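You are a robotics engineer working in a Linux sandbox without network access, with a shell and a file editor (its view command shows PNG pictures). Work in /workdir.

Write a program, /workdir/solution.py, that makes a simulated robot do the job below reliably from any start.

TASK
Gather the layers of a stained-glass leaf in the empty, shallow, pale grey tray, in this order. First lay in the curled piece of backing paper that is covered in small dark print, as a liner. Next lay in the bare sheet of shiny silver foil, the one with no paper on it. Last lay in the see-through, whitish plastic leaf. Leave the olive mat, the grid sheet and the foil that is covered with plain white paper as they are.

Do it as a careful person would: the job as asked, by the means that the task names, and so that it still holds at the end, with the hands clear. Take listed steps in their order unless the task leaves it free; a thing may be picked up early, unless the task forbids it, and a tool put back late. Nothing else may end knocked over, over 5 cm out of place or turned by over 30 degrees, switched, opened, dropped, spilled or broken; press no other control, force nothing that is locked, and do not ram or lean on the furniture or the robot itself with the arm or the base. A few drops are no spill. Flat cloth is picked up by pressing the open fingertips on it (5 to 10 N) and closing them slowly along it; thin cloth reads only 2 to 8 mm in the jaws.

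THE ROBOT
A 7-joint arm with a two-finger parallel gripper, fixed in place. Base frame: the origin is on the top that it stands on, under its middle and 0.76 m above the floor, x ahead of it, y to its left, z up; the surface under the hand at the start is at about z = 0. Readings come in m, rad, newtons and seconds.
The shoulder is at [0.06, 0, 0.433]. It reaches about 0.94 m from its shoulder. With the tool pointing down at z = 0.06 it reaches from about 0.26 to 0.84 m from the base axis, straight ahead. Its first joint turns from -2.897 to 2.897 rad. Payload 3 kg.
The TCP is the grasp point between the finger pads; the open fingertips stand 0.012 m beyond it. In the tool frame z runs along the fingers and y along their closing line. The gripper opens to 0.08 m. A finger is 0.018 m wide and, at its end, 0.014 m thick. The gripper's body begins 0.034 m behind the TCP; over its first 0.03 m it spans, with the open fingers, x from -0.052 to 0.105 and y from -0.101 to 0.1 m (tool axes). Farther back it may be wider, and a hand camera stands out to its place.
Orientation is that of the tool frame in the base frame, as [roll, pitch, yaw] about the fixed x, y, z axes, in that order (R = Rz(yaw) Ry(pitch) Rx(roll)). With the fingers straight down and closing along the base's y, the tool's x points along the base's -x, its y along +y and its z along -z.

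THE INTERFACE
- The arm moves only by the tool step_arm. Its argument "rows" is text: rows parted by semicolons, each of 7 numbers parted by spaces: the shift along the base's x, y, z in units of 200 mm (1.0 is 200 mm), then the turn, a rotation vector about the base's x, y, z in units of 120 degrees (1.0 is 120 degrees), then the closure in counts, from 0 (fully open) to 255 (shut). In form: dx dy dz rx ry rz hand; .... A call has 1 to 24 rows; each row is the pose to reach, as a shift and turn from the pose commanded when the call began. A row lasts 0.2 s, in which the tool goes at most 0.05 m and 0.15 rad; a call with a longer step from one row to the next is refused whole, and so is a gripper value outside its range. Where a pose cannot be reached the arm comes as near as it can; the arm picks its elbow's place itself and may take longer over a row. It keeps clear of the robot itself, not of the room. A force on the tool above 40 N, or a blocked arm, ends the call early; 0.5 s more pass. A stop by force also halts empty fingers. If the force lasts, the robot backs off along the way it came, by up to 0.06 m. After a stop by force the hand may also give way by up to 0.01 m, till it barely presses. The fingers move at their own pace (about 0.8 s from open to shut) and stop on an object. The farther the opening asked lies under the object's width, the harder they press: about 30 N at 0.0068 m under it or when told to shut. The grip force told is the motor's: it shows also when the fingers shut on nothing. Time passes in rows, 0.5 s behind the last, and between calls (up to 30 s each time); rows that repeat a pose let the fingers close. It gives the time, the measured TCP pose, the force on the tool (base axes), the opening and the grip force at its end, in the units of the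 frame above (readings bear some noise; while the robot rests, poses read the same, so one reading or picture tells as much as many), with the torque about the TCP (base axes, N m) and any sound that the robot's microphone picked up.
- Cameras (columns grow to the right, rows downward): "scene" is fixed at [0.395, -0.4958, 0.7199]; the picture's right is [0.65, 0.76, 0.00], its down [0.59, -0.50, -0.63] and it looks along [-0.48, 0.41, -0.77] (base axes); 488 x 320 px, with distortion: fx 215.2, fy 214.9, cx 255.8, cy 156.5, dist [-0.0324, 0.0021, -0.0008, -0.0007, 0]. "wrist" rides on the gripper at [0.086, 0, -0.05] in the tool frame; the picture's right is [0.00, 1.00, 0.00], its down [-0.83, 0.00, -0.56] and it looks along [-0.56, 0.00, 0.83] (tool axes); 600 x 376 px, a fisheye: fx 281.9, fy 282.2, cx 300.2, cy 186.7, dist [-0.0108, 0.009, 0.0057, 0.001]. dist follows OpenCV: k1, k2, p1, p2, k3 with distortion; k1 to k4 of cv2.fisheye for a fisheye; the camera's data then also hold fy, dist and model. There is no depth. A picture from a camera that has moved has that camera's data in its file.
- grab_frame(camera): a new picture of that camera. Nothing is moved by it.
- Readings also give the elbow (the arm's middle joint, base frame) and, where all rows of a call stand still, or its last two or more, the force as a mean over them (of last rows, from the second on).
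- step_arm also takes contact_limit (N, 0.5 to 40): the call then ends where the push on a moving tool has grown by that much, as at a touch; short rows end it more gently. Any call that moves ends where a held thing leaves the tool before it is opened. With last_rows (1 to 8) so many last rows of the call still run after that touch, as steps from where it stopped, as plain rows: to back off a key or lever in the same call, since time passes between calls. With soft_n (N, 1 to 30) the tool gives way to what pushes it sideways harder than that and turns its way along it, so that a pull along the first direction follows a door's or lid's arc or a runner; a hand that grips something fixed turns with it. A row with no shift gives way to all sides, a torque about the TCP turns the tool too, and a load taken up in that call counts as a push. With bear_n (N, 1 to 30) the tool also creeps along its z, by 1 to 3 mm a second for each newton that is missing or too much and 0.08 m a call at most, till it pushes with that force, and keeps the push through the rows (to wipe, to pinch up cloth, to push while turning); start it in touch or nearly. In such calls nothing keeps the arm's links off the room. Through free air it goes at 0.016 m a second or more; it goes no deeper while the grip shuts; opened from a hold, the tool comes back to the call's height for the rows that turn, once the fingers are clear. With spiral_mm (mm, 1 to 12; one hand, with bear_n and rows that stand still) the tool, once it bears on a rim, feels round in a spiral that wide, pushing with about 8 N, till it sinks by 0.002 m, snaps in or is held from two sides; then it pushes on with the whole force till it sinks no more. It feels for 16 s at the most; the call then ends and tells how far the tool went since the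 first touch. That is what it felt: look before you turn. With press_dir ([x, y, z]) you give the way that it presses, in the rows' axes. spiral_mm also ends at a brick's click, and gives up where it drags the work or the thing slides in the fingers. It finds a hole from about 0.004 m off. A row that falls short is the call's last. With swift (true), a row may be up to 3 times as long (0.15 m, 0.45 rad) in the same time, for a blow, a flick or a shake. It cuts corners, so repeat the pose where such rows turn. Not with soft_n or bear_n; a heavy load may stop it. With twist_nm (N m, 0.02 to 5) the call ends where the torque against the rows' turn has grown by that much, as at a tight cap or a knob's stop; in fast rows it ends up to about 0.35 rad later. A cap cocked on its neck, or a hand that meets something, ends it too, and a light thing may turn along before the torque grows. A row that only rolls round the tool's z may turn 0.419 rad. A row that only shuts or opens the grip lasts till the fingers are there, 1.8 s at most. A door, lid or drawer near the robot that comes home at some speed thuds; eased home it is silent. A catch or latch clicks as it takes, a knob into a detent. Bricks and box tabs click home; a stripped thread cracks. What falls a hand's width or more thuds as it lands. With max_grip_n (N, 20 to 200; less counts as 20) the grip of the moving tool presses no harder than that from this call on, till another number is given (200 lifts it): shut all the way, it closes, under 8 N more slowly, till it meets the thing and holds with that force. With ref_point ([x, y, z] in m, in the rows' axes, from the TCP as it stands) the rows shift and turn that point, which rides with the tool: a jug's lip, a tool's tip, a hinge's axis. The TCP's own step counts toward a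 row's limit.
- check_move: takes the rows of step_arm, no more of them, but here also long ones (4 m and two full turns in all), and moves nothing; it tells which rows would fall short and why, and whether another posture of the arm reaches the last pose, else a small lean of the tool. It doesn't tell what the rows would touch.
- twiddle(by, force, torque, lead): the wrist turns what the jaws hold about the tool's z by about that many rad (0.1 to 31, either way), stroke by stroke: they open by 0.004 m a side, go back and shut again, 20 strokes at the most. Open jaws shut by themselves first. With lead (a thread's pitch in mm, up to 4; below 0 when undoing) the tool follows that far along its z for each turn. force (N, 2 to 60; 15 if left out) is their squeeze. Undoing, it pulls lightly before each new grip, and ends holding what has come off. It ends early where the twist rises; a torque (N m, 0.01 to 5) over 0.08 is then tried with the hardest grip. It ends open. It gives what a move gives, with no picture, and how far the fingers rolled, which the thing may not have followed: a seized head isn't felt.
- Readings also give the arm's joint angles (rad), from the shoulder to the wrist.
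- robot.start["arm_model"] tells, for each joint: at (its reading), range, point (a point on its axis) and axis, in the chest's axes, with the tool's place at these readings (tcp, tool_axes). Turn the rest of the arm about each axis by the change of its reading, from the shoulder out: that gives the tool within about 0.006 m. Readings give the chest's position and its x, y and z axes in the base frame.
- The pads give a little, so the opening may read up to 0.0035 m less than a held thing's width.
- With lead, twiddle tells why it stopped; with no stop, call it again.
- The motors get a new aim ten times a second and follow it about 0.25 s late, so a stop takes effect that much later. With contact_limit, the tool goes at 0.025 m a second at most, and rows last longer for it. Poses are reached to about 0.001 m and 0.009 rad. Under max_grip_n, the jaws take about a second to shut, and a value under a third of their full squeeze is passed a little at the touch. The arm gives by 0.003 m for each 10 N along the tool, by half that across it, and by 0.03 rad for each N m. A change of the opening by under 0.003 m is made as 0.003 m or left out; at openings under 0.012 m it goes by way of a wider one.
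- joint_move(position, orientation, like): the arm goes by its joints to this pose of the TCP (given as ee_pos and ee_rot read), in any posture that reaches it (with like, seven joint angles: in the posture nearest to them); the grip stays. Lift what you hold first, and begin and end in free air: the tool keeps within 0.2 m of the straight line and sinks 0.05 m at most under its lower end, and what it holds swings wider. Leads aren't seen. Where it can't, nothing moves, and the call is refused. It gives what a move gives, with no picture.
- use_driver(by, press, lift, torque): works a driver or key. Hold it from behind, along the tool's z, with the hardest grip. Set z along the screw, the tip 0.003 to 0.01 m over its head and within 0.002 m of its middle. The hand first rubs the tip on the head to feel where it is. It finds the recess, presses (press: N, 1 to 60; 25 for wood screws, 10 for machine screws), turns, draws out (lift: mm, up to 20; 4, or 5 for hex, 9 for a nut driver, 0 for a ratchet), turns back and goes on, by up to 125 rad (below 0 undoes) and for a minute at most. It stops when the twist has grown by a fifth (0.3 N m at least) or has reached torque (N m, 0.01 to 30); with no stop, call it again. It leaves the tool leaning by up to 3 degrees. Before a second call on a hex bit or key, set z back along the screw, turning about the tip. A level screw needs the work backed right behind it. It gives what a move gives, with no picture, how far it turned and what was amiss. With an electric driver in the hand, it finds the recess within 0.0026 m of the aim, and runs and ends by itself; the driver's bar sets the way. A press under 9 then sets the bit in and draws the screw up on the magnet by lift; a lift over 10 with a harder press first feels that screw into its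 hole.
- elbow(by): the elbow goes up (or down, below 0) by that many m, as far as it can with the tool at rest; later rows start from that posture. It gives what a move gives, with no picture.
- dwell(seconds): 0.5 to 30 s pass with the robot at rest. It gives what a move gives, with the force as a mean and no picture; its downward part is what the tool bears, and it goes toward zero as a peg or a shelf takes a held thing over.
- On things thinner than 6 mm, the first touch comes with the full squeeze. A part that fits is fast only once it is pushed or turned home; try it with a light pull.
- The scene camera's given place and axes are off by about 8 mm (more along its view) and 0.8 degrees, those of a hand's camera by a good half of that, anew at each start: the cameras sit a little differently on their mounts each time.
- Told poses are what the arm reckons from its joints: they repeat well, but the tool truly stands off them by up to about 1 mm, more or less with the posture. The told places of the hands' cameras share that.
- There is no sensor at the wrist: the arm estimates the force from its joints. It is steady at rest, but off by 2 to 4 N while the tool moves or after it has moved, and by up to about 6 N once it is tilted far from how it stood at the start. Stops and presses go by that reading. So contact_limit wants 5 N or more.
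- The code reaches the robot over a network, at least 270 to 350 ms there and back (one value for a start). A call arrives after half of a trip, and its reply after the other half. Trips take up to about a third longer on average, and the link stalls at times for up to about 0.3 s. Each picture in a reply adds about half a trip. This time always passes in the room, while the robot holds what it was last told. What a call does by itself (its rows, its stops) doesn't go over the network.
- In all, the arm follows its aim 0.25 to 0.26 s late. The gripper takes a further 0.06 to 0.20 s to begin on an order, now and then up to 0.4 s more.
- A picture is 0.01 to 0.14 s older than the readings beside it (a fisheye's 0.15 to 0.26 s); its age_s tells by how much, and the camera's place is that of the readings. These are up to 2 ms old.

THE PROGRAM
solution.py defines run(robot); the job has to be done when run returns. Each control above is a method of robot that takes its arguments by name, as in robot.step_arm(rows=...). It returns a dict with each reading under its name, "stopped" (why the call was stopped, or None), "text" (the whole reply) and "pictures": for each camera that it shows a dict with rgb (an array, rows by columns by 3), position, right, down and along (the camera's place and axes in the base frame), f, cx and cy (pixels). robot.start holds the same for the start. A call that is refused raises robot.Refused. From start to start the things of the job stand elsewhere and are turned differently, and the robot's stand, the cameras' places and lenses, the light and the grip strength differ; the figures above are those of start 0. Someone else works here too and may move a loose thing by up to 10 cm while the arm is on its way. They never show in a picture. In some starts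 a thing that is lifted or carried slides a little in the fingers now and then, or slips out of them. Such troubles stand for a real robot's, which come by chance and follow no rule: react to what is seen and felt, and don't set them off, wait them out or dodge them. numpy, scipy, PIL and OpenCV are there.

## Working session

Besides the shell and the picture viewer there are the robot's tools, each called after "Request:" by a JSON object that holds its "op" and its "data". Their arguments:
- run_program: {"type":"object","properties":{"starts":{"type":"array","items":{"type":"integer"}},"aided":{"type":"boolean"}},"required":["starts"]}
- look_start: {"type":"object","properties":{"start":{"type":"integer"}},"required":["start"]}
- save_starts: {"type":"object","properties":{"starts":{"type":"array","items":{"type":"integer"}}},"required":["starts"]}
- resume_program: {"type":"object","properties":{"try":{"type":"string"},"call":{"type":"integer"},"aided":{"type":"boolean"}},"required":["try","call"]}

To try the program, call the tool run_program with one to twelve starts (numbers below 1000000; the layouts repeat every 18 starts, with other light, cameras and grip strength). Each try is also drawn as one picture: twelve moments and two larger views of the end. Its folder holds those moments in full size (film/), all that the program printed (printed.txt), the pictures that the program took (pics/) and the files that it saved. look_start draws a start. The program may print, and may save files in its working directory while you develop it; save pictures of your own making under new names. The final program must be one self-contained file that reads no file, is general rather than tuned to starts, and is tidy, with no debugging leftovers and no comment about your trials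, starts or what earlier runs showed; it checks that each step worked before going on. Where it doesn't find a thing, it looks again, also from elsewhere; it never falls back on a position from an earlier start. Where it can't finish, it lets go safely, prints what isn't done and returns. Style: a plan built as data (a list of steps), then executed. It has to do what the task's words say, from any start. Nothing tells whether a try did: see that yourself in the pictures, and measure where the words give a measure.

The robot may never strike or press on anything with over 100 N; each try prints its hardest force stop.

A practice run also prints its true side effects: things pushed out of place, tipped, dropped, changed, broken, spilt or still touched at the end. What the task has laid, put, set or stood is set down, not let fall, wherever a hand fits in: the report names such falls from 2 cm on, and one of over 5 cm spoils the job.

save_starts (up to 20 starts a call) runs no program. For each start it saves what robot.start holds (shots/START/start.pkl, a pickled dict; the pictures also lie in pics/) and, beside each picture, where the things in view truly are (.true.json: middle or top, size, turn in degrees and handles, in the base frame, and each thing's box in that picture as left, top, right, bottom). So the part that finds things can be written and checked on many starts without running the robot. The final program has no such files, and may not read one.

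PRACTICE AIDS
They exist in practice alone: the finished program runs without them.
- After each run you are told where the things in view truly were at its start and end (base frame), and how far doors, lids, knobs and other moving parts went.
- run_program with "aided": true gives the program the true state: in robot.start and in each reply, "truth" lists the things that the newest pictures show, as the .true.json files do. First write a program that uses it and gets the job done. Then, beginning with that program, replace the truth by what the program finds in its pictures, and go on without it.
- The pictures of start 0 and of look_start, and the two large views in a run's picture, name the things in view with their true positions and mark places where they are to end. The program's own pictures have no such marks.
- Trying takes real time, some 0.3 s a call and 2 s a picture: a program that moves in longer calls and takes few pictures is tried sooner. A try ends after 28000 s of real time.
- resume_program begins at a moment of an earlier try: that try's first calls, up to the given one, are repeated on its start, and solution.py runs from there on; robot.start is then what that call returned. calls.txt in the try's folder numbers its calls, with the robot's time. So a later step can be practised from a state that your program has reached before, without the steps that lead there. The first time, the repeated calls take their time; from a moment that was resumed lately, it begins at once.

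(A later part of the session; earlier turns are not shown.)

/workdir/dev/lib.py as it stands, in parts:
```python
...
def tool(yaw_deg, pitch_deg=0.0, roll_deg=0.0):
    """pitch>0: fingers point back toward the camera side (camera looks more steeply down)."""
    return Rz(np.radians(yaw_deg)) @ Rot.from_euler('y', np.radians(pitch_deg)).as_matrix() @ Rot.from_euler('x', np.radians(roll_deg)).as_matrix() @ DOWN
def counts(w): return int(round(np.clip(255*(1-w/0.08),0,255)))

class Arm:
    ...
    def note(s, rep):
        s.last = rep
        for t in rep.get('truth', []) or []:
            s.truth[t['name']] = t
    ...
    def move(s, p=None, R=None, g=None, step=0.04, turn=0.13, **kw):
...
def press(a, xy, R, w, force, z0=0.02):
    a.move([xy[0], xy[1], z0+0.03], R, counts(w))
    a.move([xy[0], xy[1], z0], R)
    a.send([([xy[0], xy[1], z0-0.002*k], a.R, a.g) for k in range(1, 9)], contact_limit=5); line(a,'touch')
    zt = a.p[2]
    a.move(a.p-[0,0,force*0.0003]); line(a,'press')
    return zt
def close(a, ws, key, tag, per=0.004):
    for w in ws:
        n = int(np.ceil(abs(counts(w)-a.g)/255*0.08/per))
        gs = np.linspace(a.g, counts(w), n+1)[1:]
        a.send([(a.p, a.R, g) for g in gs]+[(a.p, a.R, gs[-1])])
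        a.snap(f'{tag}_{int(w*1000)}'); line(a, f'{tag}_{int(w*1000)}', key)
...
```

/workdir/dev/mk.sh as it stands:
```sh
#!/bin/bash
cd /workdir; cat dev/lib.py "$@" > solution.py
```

Request:
{"op": "run_program", "data": {"starts": [7,9,2,15,6,10], "aided": true}}

```text
start 7: the program crashed; ended at 16 s after 7 calls; force stops 0; side effects: spare foil is still touched; picture: runs/005_start7/film.png
truly, at the start (base frame, m): printed backing paper middle [0.298, 0.165, 0.004], its own corners [[0.289, 0.118, 0.01], [0.357, 0.119, 0.001], [0.356, 0.213, 0.0], [0.287, 0.212, 0.01]], 77% lying open; marker tray middle [0.205, 0.537, 0.011], turned 1.0 degrees; flat foil piece middle [0.58, 0.1, 0.0], its own corners [[0.514, 0.045, 0.0], [0.653, 0.055, 0.0], [0.646, 0.155, 0.0], [0.507, 0.145, 0.0]], 100% lying open; uncolored acetate leaf middle [0.135, 0.402, 0.0], its own corners [[0.101, 0.393, 0.0], [0.145, 0.367, 0.0], [0.164, 0.41, 0.0], [0.127, 0.436, 0.0]], 100% lying open; marker middle [0.384, 0.274, 0.008], turned 5.0 degrees; brush tip cap middle [0.41, 0.263, 0.008], turned 176.0 degrees; marker middle [0.413, 0.308, 0.008], turned 176.0 degrees; fine tip cap middle [0.397, 0.35, 0.008], turned 28.0 degrees; brush tip cap middle [0.377, 0.229, 0.008], turned -23.0 degrees; marker middle [0.449, 0.31, 0.007], turned 9.0 degrees; brush tip cap middle [0.457, 0.265, 0.007], turned 9.0 degrees; marker middle [0.475, 0.261, 0.007], turned -176.0 degrees; fine tip cap middle [0.47, 0.338, 0.007], turned -176.0 degrees; fine tip cap middle [0.419, 0.385, 0.007], turned 176.0 degrees; fine tip cap middle [0.437, 0.386, 0.007], turned 9.0 degrees; brush tip cap middle [0.478, 0.216, 0.007], turned -176.0 degrees
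truly, at the end (base frame, m): printed backing paper middle [0.298, 0.165, 0.004], its own corners [[0.289, 0.118, 0.01], [0.357, 0.119, 0.001], [0.356, 0.213, 0.0], [0.287, 0.212, 0.01]], 77% lying open; marker tray middle [0.205, 0.537, 0.011], turned 1.0 degrees; flat foil piece middle [0.58, 0.1, 0.004], its own corners [[0.513, 0.054, 0.0], [0.653, 0.064, 0.0], [0.647, 0.146, 0.0], [0.508, 0.136, 0.0]], 97% lying open; uncolored acetate leaf middle [0.135, 0.402, 0.0], its own corners [[0.101, 0.393, 0.0], [0.145, 0.367, 0.0], [0.164, 0.41, 0.0], [0.127, 0.436, 0.0]], 100% lying open; ink pad middle [0.73, 0.125, 0.008], turned 0.0 degrees; brush tip cap middle [0.478, 0.216, 0.007], turned -176.0 degrees; card with a powdered leaf middle [0.585, 0.275, 0.0], its own corners [[0.635, 0.199, 0.0], [0.64, 0.347, 0.0], [0.535, 0.351, 0.0], [0.53, 0.203, 0.0]], 100% lying open; marker middle [0.475, 0.261, 0.007], turned -176.0 degrees; brush tip cap middle [0.457, 0.265, 0.007], turned 9.0 degrees; brush tip cap middle [0.41, 0.263, 0.008], turned 176.0 degrees; brush tip cap middle [0.377, 0.229, 0.008], turned -23.0 degrees; wood block stamp middle [0.835, 0.09, 0.014], turned 6.0 degrees; felt ink dauber middle [0.83, 0.16, 0.032], turned 0.0 degrees; marker middle [0.449, 0.31, 0.007], turned 9.0 degrees; marker middle [0.384, 0.274, 0.008], turned 5.0 degrees; marker middle [0.413, 0.308, 0.008], turned 176.0 degrees
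touch      t7 p[0.5806, 0.1002, 0.0133] F[-0.7, 0.1, 0.8] w0.0659 g0.1 stopped in row 5: the force on the tool changed by 
press      t8 p[0.5804, 0.1002, 0.0133] F[0.2, -0.1, 5.0] w0.0659 g0.1  
Traceback (most recent call last):
  File "solution.py", line 101, in run
    press(a, (0.58,0.1), tool(4), 0.066, 8); close(a, [0.05,0.03,0.015,0], 'flat foil', 'foil')
                                             ~~~~~^^^^^^^^^^^^^^^^^^^^^^^^^^^^^^^^^^^^^^^^^^^^^
  File "solution.py", line 93, in close
    a.snap(f'{tag}_{int(w*1000)}'); line(a, f'{tag}_{int(w*1000)}', key)
                                    ~~~~^^^^^^^^^^^^^^^^^^^^^^^^^^^^^^^^
  File "solution.py", line 80, in line
    print(f"{tag:10s} t{r['clock']:.0f} p{r['ee_pos']} F{r['wrist_force']} w{r['gripper_width']} g{r['gripper_force']}", (r['stopped'] or '')[:50], brief(a, key) if key else '')
                        ~^^^^^^^^^
KeyError: 'clock'

start 9: the program crashed; ended at 14 s after 8 calls; force stops 0; side effects: spare foil is still touched; picture: runs/005_start9/film.png
truly, at the start (base frame, m): printed backing paper middle [0.298, 0.165, 0.004], its own corners [[0.289, 0.118, 0.01], [0.357, 0.119, 0.001], [0.356, 0.213, 0.0], [0.287, 0.212, 0.01]], 77% lying open; marker tray middle [0.237, 0.525, 0.011], turned 166.0 degrees; flat foil piece middle [0.58, 0.1, 0.0], its own corners [[0.514, 0.045, 0.0], [0.653, 0.055, 0.0], [0.646, 0.155, 0.0], [0.507, 0.145, 0.0]], 100% lying open; uncolored acetate leaf middle [0.135, 0.402, 0.0], its own corners [[0.101, 0.393, 0.0], [0.145, 0.367, 0.0], [0.164, 0.41, 0.0], [0.127, 0.436, 0.0]], 100% lying open; brush tip cap middle [0.41, 0.263, 0.008], turned 176.0 degrees; marker middle [0.384, 0.274, 0.008], turned 5.0 degrees; marker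 middle [0.413, 0.308, 0.008], turned 176.0 degrees; brush tip cap middle [0.377, 0.229, 0.008], turned -23.0 degrees; brush tip cap middle [0.457, 0.265, 0.007], turned 9.0 degrees; marker middle [0.449, 0.31, 0.007], turned 9.0 degrees; fine tip cap middle [0.397, 0.35, 0.008], turned 28.0 degrees; marker middle [0.475, 0.261, 0.007], turned -176.0 degrees; fine tip cap middle [0.47, 0.338, 0.007], turned -176.0 degrees; brush tip cap middle [0.478, 0.216, 0.007], turned -176.0 degrees; fine tip cap middle [0.419, 0.385, 0.007], turned 176.0 degrees; fine tip cap middle [0.437, 0.386, 0.007], turned 9.0 degrees
truly, at the end (base frame, m): printed backing paper middle [0.298, 0.165, 0.004], its own corners [[0.289, 0.118, 0.01], [0.357, 0.119, 0.001], [0.356, 0.213, 0.0], [0.287, 0.212, 0.01]], 77% lying open; marker tray middle [0.237, 0.525, 0.011], turned 166.0 degrees; flat foil piece middle [0.578, 0.099, 0.003], its own corners [[0.523, 0.045, 0.0], [0.645, 0.054, 0.0], [0.638, 0.153, 0.0], [0.516, 0.145, 0.0]], 100% lying open; uncolored acetate leaf middle [0.135, 0.402, 0.0], its own corners [[0.101, 0.393, 0.0], [0.145, 0.367, 0.0], [0.164, 0.41, 0.0], [0.127, 0.436, 0.0]], 100% lying open; brush tip cap middle [0.478, 0.216, 0.007], turned -176.0 degrees; ink pad middle [0.73, 0.125, 0.008], turned 0.0 degrees; card with a powdered leaf middle [0.585, 0.275, 0.0], its own corners [[0.635, 0.199, 0.0], [0.64, 0.347, 0.0], [0.535, 0.351, 0.0], [0.53, 0.203, 0.0]], 100% lying open; brush tip cap middle [0.41, 0.263, 0.008], turned 176.0 degrees; brush tip cap middle [0.377, 0.229, 0.008], turned -23.0 degrees; marker middle [0.384, 0.274, 0.008], turned 5.0 degrees; wood block stamp middle [0.835, 0.09, 0.014], turned 6.0 degrees; felt ink dauber middle [0.83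, 0.16, 0.032], turned 0.0 degrees; heat tool middle [0.761, 0.346, 0.025], turned -100.0 degrees; silicone mat middle [0.233, 0.167, 0.001], its own corners [[0.184, 0.074, 0.001], [0.326, 0.118, 0.001], [0.283, 0.26, 0.001], [0.14, 0.216, 0.001]], 100% lying open; sponge middle [0.575, 0.435, 0.016]; plywood gift tag middle [0.92, 0.095, 0.002], turned 4.0 degrees
touch      t10 p[0.5602, 0.1003, 0.0132] F[-1.7, 0.7, -0.5] w0.066 g0.1 stopped in row 5: the force on the tool changed by 
press      t11 p[0.5605, 0.0999, 0.013] F[-1.6, 1.2, 4.7] w0.066 g0.8  
Traceback (most recent call last):
  File "solution.py", line 104, in run
    press(a, (0.56,0.1), tool(94), 0.066, 8); close(a, [0.05,0.03,0.015,0], 'flat foil', 'foil')
                                              ~~~~~^^^^^^^^^^^^^^^^^^^^^^^^^^^^^^^^^^^^^^^^^^^^^
  File "solution.py", line 93, in close
    a.snap(f'{tag}_{int(w*1000)}'); line(a, f'{tag}_{int(w*1000)}', key)
                                    ~~~~^^^^^^^^^^^^^^^^^^^^^^^^^^^^^^^^
  File "solution.py", line 80, in line
    print(f"{tag:10s} t{r['clock']:.0f} p{r['ee_pos']} F{r['wrist_force']} w{r['gripper_width']} g{r['gripper_force']}", (r['stopped'] or '')[:50], brief(a, key) if key else '')
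                        ~^^^^^^^^^
KeyError: 'clock'

start 2: the program crashed; ended at 11 s after 7 calls; force stops 0; side effects: leaf clear2 is still touched; picture: runs/005_start2/film.png
truly, at the start (base frame, m): printed backing paper middle [0.298, 0.165, 0.004], its own corners [[0.289, 0.118, 0.01], [0.357, 0.119, 0.001], [0.356, 0.213, 0.0], [0.287, 0.212, 0.01]], 77% lying open; marker tray middle [0.224, 0.564, 0.011], turned -170.0 degrees; flat foil piece middle [0.58, 0.1, 0.0], its own corners [[0.514, 0.045, 0.0], [0.653, 0.055, 0.0], [0.646, 0.155, 0.0], [0.507, 0.145, 0.0]], 100% lying open; uncolored acetate leaf middle [0.135, 0.402, 0.0], its own corners [[0.101, 0.393, 0.0], [0.145, 0.367, 0.0], [0.164, 0.41, 0.0], [0.127, 0.436, 0.0]], 100% lying open; bone folder middle [0.263, 0.39, 0.003], turned 8.0 degrees; pen pot middle [0.05, 0.585, 0.049], turned 0.0 degrees; white backing paper middle [0.191, 0.195, 0.003], its own corners [[0.13, 0.134, 0.001], [0.221, 0.18, 0.018], [0.257, 0.255, 0.007], [0.11, 0.222, 0.001]], 95% lying open; grid paper sheet middle [0.198, 0.2, 0.0], its own corners [[-0.018, 0.06, 0.0], [0.414, 0.06, 0.0], [0.414, 0.34, 0.0], [-0.018, 0.34, 0.0]], 100% lying open; pencil middle [-0.07, 0.4, 0.004], turned 80.0 degrees; crinkled foil piece middle [0.186, 0.184, 0.002], its own corners [[0.131, 0.123, 0.0], [0.243, 0.15, 0.004], [0.239, 0.244, 0.004], [0.115, 0.216, 0.001]], 100% lying open; glue bottle middle [-0.05, 0.6, 0.088], turned 0.0 degrees; silicone mat middle [0.233, 0.167, 0.001], its own corners [[0.184, 0.074, 0.001], [0.326, 0.118, 0.001], [0.283, 0.26, 0.001], [0.14, 0.216, 0.001]], 100% lying open; fine tip cap middle [0.397, 0.35, 0.008], turned 28.0 degrees; marker middle [0.384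, 0.274, 0.008], turned 5.0 degrees; lid middle [0.39, 0.59, 0.066], turned 0.0 degrees; eraser middle [-0.12, 0.285, 0.006], turned 15.0 degrees
truly, at the end (base frame, m): printed backing paper middle [0.298, 0.165, 0.004], its own corners [[0.289, 0.118, 0.01], [0.357, 0.119, 0.001], [0.356, 0.213, 0.0], [0.287, 0.212, 0.01]], 77% lying open; marker tray middle [0.224, 0.564, 0.011], turned -170.0 degrees; flat foil piece middle [0.58, 0.1, 0.0], its own corners [[0.514, 0.045, 0.0], [0.653, 0.055, 0.0], [0.646, 0.155, 0.0], [0.507, 0.145, 0.0]], 100% lying open; uncolored acetate leaf middle [0.136, 0.404, 0.006], its own corners [[0.108, 0.395, 0.0], [0.142, 0.37, 0.011], [0.16, 0.411, 0.0], [0.131, 0.438, 0.006]], 94% lying open; bone folder middle [0.263, 0.39, 0.003], turned 8.0 degrees; pen pot middle [0.05, 0.585, 0.049], turned 0.0 degrees; pencil middle [-0.07, 0.4, 0.004], turned 80.0 degrees; grid paper sheet middle [0.198, 0.2, 0.0], its own corners [[-0.018, 0.06, 0.0], [0.414, 0.06, 0.0], [0.414, 0.34, 0.0], [-0.018, 0.34, 0.0]], 100% lying open; white backing paper middle [0.191, 0.195, 0.003], its own corners [[0.13, 0.134, 0.001], [0.221, 0.18, 0.018], [0.257, 0.255, 0.007], [0.11, 0.222, 0.001]], 95% lying open; crinkled foil piece middle [0.186, 0.184, 0.002], its own corners [[0.131, 0.123, 0.0], [0.243, 0.15, 0.004], [0.239, 0.244, 0.004], [0.115, 0.216, 0.001]], 100% lying open; silicone mat middle [0.233, 0.167, 0.001], its own corners [[0.184, 0.074, 0.001], [0.326, 0.118, 0.001], [0.283, 0.26, 0.001], [0.14, 0.216, 0.001]], 100% lying open; glue bottle middle [-0.05, 0.6, 0.088], turned 0.0 degrees; marker middle [0.384, 0.274, 0.008], turned 5.0 degrees; marker middle [0.413, 0.308, 0.008], turned 176.0 degrees; brush tip cap middle [0.377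, 0.229, 0.008], turned -23.0 degrees; bead jar middle [0.39, 0.59, 0.034], turned 0.0 degrees
touch      t8 p[0.1352, 0.4027, 0.0131] F[0.3, -1.0, 1.6] w0.0459 g0.1 stopped in row 6: the force on the tool changed by 
press      t9 p[0.1353, 0.4028, 0.013] F[-0.7, -4.1, 20.1] w0.0459 g0.1  
Traceback (most recent call last):
  File "solution.py", line 109, in run
    press(a, (0.135,0.402), tool(90), 0.046, 22); close(a, [0.035,0.025,0.012,0], 'acetate', 'leaf')
                                                  ~~~~~^^^^^^^^^^^^^^^^^^^^^^^^^^^^^^^^^^^^^^^^^^^^^
  File "solution.py", line 93, in close
    a.snap(f'{tag}_{int(w*1000)}'); line(a, f'{tag}_{int(w*1000)}', key)
                                    ~~~~^^^^^^^^^^^^^^^^^^^^^^^^^^^^^^^^
  File "solution.py", line 80, in line
    print(f"{tag:10s} t{r['clock']:.0f} p{r['ee_pos']} F{r['wrist_force']} w{r['gripper_width']} g{r['gripper_force']}", (r['stopped'] or '')[:50], brief(a, key) if key else '')
                        ~^^^^^^^^^
KeyError: 'clock'

start 15: the program crashed; ended at 12 s after 7 calls; force stops 0; side effects: leaf clear2 is still touched; picture: runs/005_start15/film.png
truly, at the start (base frame, m): printed backing paper middle [0.298, 0.165, 0.004], its own corners [[0.289, 0.118, 0.01], [0.357, 0.119, 0.001], [0.356, 0.213, 0.0], [0.287, 0.212, 0.01]], 77% lying open; marker tray middle [0.214, 0.562, 0.011], turned -85.0 degrees; flat foil piece middle [0.58, 0.1, 0.0], its own corners [[0.514, 0.045, 0.0], [0.653, 0.055, 0.0], [0.646, 0.155, 0.0], [0.507, 0.145, 0.0]], 100% lying open; uncolored acetate leaf middle [0.135, 0.402, 0.0], its own corners [[0.101, 0.393, 0.0], [0.145, 0.367, 0.0], [0.164, 0.41, 0.0], [0.127, 0.436, 0.0]], 100% lying open; glue bottle middle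 [-0.05, 0.6, 0.088], turned 0.0 degrees; pen pot middle [0.05, 0.585, 0.049], turned 0.0 degrees; pencil middle [-0.07, 0.4, 0.004], turned 80.0 degrees; glue stick middle [-0.12, 0.61, 0.049], turned 0.0 degrees; eraser middle [-0.12, 0.285, 0.006], turned 15.0 degrees; embossing folder cover middle [-0.3, 0.422, 0.049], turned to -0.0 degrees (shut 0.0, open 99.0); press bed middle [-0.3, 0.425, 0.04], slid to 0.0 (shut 0.0, open 0.23); bone folder middle [0.263, 0.39, 0.003], turned 8.0 degrees; tape dispenser middle [-0.27, 0.595, 0.036], turned 0.0 degrees; white backing paper middle [0.191, 0.195, 0.003], its own corners [[0.13, 0.134, 0.001], [0.221, 0.18, 0.018], [0.257, 0.255, 0.007], [0.11, 0.222, 0.001]], 95% lying open; cream card middle [-0.105, 0.14, 0.0], its own corners [[-0.05, 0.068, 0.0], [-0.055, 0.216, 0.0], [-0.16, 0.212, 0.0], [-0.155, 0.064, 0.0]], 100% lying open; grid paper sheet middle [0.198, 0.2, 0.0], its own corners [[-0.018, 0.06, 0.0], [0.414, 0.06, 0.0], [0.414, 0.34, 0.0], [-0.018, 0.34, 0.0]], 100% lying open
truly, at the end (base frame, m): printed backing paper middle [0.298, 0.165, 0.004], its own corners [[0.289, 0.118, 0.01], [0.357, 0.119, 0.001], [0.356, 0.213, 0.0], [0.287, 0.212, 0.01]], 77% lying open; marker tray middle [0.214, 0.562, 0.011], turned -85.0 degrees; flat foil piece middle [0.58, 0.1, 0.0], its own corners [[0.514, 0.045, 0.0], [0.653, 0.055, 0.0], [0.646, 0.155, 0.0], [0.507, 0.145, 0.0]], 100% lying open; uncolored acetate leaf middle [0.129, 0.403, 0.005], its own corners [[0.101, 0.395, 0.001], [0.138, 0.369, 0.002], [0.157, 0.411, 0.0], [0.121, 0.437, 0.007]], 100% lying open; bone folder middle [0.263, 0.39, 0.003], turned 8.0 degrees; pencil middle [-0.07, 0.4, 0.004], turned 80.0 degrees; pen pot middle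 [0.05, 0.585, 0.049], turned 0.0 degrees; grid paper sheet middle [0.198, 0.2, 0.0], its own corners [[-0.018, 0.06, 0.0], [0.414, 0.06, 0.0], [0.414, 0.34, 0.0], [-0.018, 0.34, 0.0]], 100% lying open; white backing paper middle [0.191, 0.195, 0.003], its own corners [[0.13, 0.134, 0.001], [0.221, 0.18, 0.018], [0.257, 0.255, 0.007], [0.11, 0.222, 0.001]], 95% lying open; crinkled foil piece middle [0.186, 0.184, 0.002], its own corners [[0.131, 0.123, 0.0], [0.243, 0.15, 0.004], [0.239, 0.244, 0.004], [0.115, 0.216, 0.001]], 100% lying open; silicone mat middle [0.233, 0.167, 0.001], its own corners [[0.184, 0.074, 0.001], [0.326, 0.118, 0.001], [0.283, 0.26, 0.001], [0.14, 0.216, 0.001]], 100% lying open; marker middle [0.384, 0.274, 0.008], turned 5.0 degrees; marker middle [0.413, 0.308, 0.008], turned 176.0 degrees; brush tip cap middle [0.377, 0.229, 0.008], turned -23.0 degrees; bead jar middle [0.39, 0.59, 0.034], turned 0.0 degrees; lid middle [0.39, 0.59, 0.066], turned 0.0 degrees
truly, parts that move: embossing folder cover turns from 0 (shut) to 99 (open) degrees: -0 at the start, -0 to -0 on the way, -0 at the end; press bed slides from 0 (shut) to 230 (open) mm: 0 at the start, 0 to 0 on the way, 0 at the end
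touch      t8 p[0.1204, 0.4026, 0.0139] F[-0.3, 1.1, 1.6] w0.06 g0.2 stopped in row 6: the force on the tool changed by 
press      t9 p[0.1206, 0.4031, 0.0135] F[-1.7, -1.2, 11.9] w0.0598 g0.1  
Traceback (most recent call last):
  File "solution.py", line 111, in run
    press(a, (0.120,0.402), tool(90), 0.060, 14); close(a, [0.045,0.03,0.015,0], 'acetate', 'leaf')
                                                  ~~~~~^^^^^^^^^^^^^^^^^^^^^^^^^^^^^^^^^^^^^^^^^^^^
  File "solution.py", line 93, in close
    a.snap(f'{tag}_{int(w*1000)}'); line(a, f'{tag}_{int(w*1000)}', key)
                                    ~~~~^^^^^^^^^^^^^^^^^^^^^^^^^^^^^^^^
  File "solution.py", line 80, in line
    print(f"{tag:10s} t{r['clock']:.0f} p{r['ee_pos']} F{r['wrist_force']} w{r['gripper_width']} g{r['gripper_force']}", (r['stopped'] or '')[:50], brief(a, key) if key else '')
                        ~^^^^^^^^^
KeyError: 'clock'

start 6: the program crashed; ended at 10 s after 6 calls; force stops 0; side effects: crinkled foil is still touched; printed backing is still touched; picture: runs/005_start6/film.png
truly, at the start (base frame, m): printed backing paper middle [0.298, 0.165, 0.004], its own corners [[0.289, 0.118, 0.01], [0.357, 0.119, 0.001], [0.356, 0.213, 0.0], [0.287, 0.212, 0.01]], 77% lying open; marker tray middle [0.232, 0.519, 0.011], turned 9.0 degrees; flat foil piece middle [0.58, 0.1, 0.0], its own corners [[0.514, 0.045, 0.0], [0.653, 0.055, 0.0], [0.646, 0.155, 0.0], [0.507, 0.145, 0.0]], 100% lying open; uncolored acetate leaf middle [0.135, 0.402, 0.0], its own corners [[0.101, 0.393, 0.0], [0.145, 0.367, 0.0], [0.164, 0.41, 0.0], [0.127, 0.436, 0.0]], 100% lying open; marker middle [0.384, 0.274, 0.008], turned 5.0 degrees; fine tip cap middle [0.397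, 0.35, 0.008], turned 28.0 degrees; bone folder middle [0.263, 0.39, 0.003], turned 8.0 degrees; marker middle [0.413, 0.308, 0.008], turned 176.0 degrees; brush tip cap middle [0.377, 0.229, 0.008], turned -23.0 degrees; brush tip cap middle [0.41, 0.263, 0.008], turned 176.0 degrees; fine tip cap middle [0.419, 0.385, 0.007], turned 176.0 degrees; marker middle [0.449, 0.31, 0.007], turned 9.0 degrees; fine tip cap middle [0.437, 0.386, 0.007], turned 9.0 degrees; brush tip cap middle [0.457, 0.265, 0.007], turned 9.0 degrees; fine tip cap middle [0.47, 0.338, 0.007], turned -176.0 degrees; marker middle [0.475, 0.261, 0.007], turned -176.0 degrees
truly, at the end (base frame, m): printed backing paper middle [0.3, 0.165, 0.004], its own corners [[0.291, 0.118, 0.01], [0.36, 0.12, 0.001], [0.357, 0.214, 0.001], [0.289, 0.212, 0.01]], 77% lying open; marker tray middle [0.232, 0.519, 0.011], turned 9.0 degrees; flat foil piece middle [0.58, 0.1, 0.0], its own corners [[0.514, 0.045, 0.0], [0.653, 0.055, 0.0], [0.646, 0.155, 0.0], [0.507, 0.145, 0.0]], 100% lying open; silicone mat middle [0.233, 0.167, 0.001], its own corners [[0.184, 0.074, 0.001], [0.326, 0.118, 0.001], [0.283, 0.26, 0.001], [0.14, 0.216, 0.001]], 100% lying open; grid paper sheet middle [0.198, 0.2, 0.0], its own corners [[-0.018, 0.06, 0.0], [0.414, 0.06, 0.0], [0.414, 0.34, 0.0], [-0.018, 0.34, 0.0]], 100% lying open; white backing paper middle [0.191, 0.195, 0.003], its own corners [[0.13, 0.134, 0.001], [0.222, 0.179, 0.018], [0.257, 0.255, 0.008], [0.11, 0.222, 0.001]], 95% lying open; crinkled foil piece middle [0.186, 0.184, 0.002], its own corners [[0.131, 0.123, 0.0], [0.243, 0.15, 0.004], [0.239, 0.244, 0.004], [0.115, 0.216, 0.001]], 100% lying open; brush tip cap middle [0.377, 0.229,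 0.008], turned -89.0 degrees; brush tip cap middle [0.41, 0.263, 0.008], turned 176.0 degrees; marker middle [0.384, 0.274, 0.008], turned 52.0 degrees; brush tip cap middle [0.478, 0.216, 0.007], turned -176.0 degrees; brush tip cap middle [0.457, 0.265, 0.007], turned 9.0 degrees; marker middle [0.413, 0.308, 0.008], turned 176.0 degrees; marker middle [0.475, 0.261, 0.007], turned -176.0 degrees; marker middle [0.449, 0.31, 0.007], turned 9.0 degrees; card with a powdered leaf middle [0.585, 0.275, 0.0], its own corners [[0.635, 0.199, 0.0], [0.64, 0.347, 0.0], [0.535, 0.351, 0.0], [0.53, 0.203, 0.0]], 100% lying open
Traceback (most recent call last):
  File "solution.py", line 116, in run
    a.move([0.275,0.145,0.05], g=counts(0.055)); a.move([0.275,0.145,0.017], step=0.01); close(a, [0.035,0.022,0.01,0], 'printed', 'paper')
                                                                                         ~~~~~^^^^^^^^^^^^^^^^^^^^^^^^^^^^^^^^^^^^^^^^^^^^^
  File "solution.py", line 93, in close
    a.snap(f'{tag}_{int(w*1000)}'); line(a, f'{tag}_{int(w*1000)}', key)
                                    ~~~~^^^^^^^^^^^^^^^^^^^^^^^^^^^^^^^^
  File "solution.py", line 80, in line
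    print(f"{tag:10s} t{r['clock']:.0f} p{r['ee_pos']} F{r['wrist_force']} w{r['gripper_width']} g{r['gripper_force']}", (r['stopped'] or '')[:50], brief(a, key) if key else '')
                        ~^^^^^^^^^
KeyError: 'clock'

start 10: the program crashed; ended at 14 s after 8 calls; force stops 1, the hardest at 40 N; side effects: silicone mat is still touched; printed backing is still touched; picture: runs/005_start10/film.png
truly, at the start (base frame, m): printed backing paper middle [0.298, 0.165, 0.004], its own corners [[0.289, 0.118, 0.01], [0.357, 0.119, 0.001], [0.356, 0.213, 0.0], [0.287, 0.212, 0.01]], 77% lying open; marker tray middle [0.243, 0.528, 0.011], turned -88.0 degrees; flat foil piece middle [0.58, 0.1, 0.0], its own corners [[0.514, 0.045, 0.0], [0.653, 0.055, 0.0], [0.646, 0.155, 0.0], [0.507, 0.145, 0.0]], 100% lying open; uncolored acetate leaf middle [0.135, 0.402, 0.0], its own corners [[0.101, 0.393, 0.0], [0.145, 0.367, 0.0], [0.164, 0.41, 0.0], [0.127, 0.436, 0.0]], 100% lying open; sponge middle [0.575, 0.435, 0.016]; fine tip cap middle [0.47, 0.338, 0.007], turned -176.0 degrees; card with a powdered leaf middle [0.585, 0.275, 0.0], its own corners [[0.635, 0.199, 0.0], [0.64, 0.347, 0.0], [0.535, 0.351, 0.0], [0.53, 0.203, 0.0]], 100% lying open; marker middle [0.449, 0.31, 0.007], turned 9.0 degrees; marker middle [0.475, 0.261, 0.007], turned -176.0 degrees; fine tip cap middle [0.437, 0.386, 0.007], turned 9.0 degrees; alcohol spray bottle trigger middle [0.469, 0.59, 0.18], turned to -0.0 degrees (shut 0.0, open 20.0); brush tip cap middle [0.457, 0.265, 0.007], turned 9.0 degrees; heat tool switch middle [0.758, 0.329, 0.047], turned to -12.0 degrees (shut -12.0, open 12.0); fine tip cap middle [0.419, 0.385, 0.007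], turned 176.0 degrees; marker middle [0.413, 0.308, 0.008], turned 176.0 degrees; brush tip cap middle [0.478, 0.216, 0.007], turned -176.0 degrees
truly, at the end (base frame, m): printed backing paper middle [0.302, 0.164, 0.004], its own corners [[0.292, 0.117, 0.011], [0.361, 0.117, 0.001], [0.361, 0.211, 0.001], [0.292, 0.211, 0.01]], 76% lying open; marker tray middle [0.243, 0.528, 0.011], turned -88.0 degrees; flat foil piece middle [0.58, 0.1, 0.0], its own corners [[0.514, 0.045, 0.0], [0.653, 0.055, 0.0], [0.646, 0.155, 0.0], [0.507, 0.145, 0.0]], 100% lying open; silicone mat middle [0.229, 0.167, 0.001], its own corners [[0.178, 0.074, 0.001], [0.321, 0.116, 0.001], [0.28, 0.259, 0.001], [0.136, 0.217, 0.001]], 100% lying open; grid paper sheet middle [0.194, 0.2, 0.0], its own corners [[-0.023, 0.063, 0.0], [0.408, 0.058, 0.0], [0.412, 0.337, 0.0], [-0.02, 0.342, 0.0]], 100% lying open; white backing paper middle [0.187, 0.195, 0.003], its own corners [[0.127, 0.133, 0.001], [0.217, 0.18, 0.018], [0.251, 0.256, 0.007], [0.105, 0.22, 0.001]], 94% lying open; brush tip cap middle [0.373, 0.227, 0.008], turned -131.0 degrees; crinkled foil piece middle [0.181, 0.183, 0.002], its own corners [[0.128, 0.122, 0.0], [0.239, 0.15, 0.004], [0.234, 0.244, 0.004], [0.11, 0.214, 0.001]], 100% lying open; marker middle [0.381, 0.272, 0.008], turned 140.0 degrees; brush tip cap middle [0.478, 0.216, 0.007], turned -176.0 degrees; brush tip cap middle [0.457, 0.265, 0.007], turned 9.0 degrees; marker middle [0.475, 0.261, 0.007], turned -176.0 degrees; marker middle [0.449, 0.31, 0.007], turned 9.0 degrees; fine tip cap middle [0.47, 0.338, 0.007], turned -176.0 degrees; card with a powdered leaf middle [0.585, 0.275, 0.0], its own corners [[0.635, 0.199, 0.0], [0.64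, 0.347, 0.0], [0.535, 0.351, 0.0], [0.53, 0.203, 0.0]], 100% lying open; sponge middle [0.575, 0.435, 0.016]
truly, parts that move: alcohol spray bottle trigger turns from 0 (shut) to 20 (open) degrees: -0 at the start, -0 to -0 on the way, -0 at the end; heat tool switch turns from -12 (shut) to 12 (open) degrees: -12 at the start, -12 to -12 on the way, -12 at the end
touch      t9 p[0.2901, 0.1453, 0.0139] F[0.0, -0.9, 1.0] w0.0798 g0.1 stopped in row 6: the force on the tool changed by 
press      t10 p[0.2901, 0.1453, 0.0137] F[1.2, -0.3, 5.3] w0.0798 g0.1  
Traceback (most recent call last):
  File "solution.py", line 118, in run
    press(a, (0.290,0.145), tool(90), 0.08, 4); close(a, [0.06,0.04,0.02,0], 'printed', 'paper')
                                                ~~~~~^^^^^^^^^^^^^^^^^^^^^^^^^^^^^^^^^^^^^^^^^^^
  File "solution.py", line 93, in close
    a.snap(f'{tag}_{int(w*1000)}'); line(a, f'{tag}_{int(w*1000)}', key)
                                    ~~~~^^^^^^^^^^^^^^^^^^^^^^^^^^^^^^^^
  File "solution.py", line 80, in line
    print(f"{tag:10s} t{r['clock']:.0f} p{r['ee_pos']} F{r['wrist_force']} w{r['gripper_width']} g{r['gripper_force']}", (r['stopped'] or '')[:50], brief(a, key) if key else '')
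                        ~^^^^^^^^^
KeyError: 'clock'
```

```bash
cd /workdir; ls -d runs/*
```

```text
runs/002_start16
runs/003_start7
runs/004_start7
runs/005_start10
runs/005_start15
runs/005_start2
runs/005_start6
runs/005_start7
runs/005_start9
```

```bash
cd /workdir; python3 - <<'EOF'
s=open('dev/lib.py').read()
s=s.replace("        s.last = rep\n","        if 'ee_pos' in rep: s.last = rep\n")
open('dev/lib.py','w').write(s)
s=open('dev/e3.py').read()
s=s.replace("press(a, (0.290,0.145), tool(90), 0.08, 4); close(a, [0.06,0.04,0.02,0], 'printed', 'paper')",
"a.move([0.275,0.135,0.05], g=counts(0.055)); a.move([0.275,0.135,0.020], step=0.01); close(a, [0.035,0.022,0.01,0], 'printed', 'paper')")
s=s.replace("[0.275,0.145,0.05]","[0.275,0.135,0.05]").replace("[0.275,0.145,0.017]","[0.275,0.135,0.0165]")
open('dev/e3.py','w').write(s)
EOF
dev/mk.sh dev/e3.py
```

```text
(no output)
```

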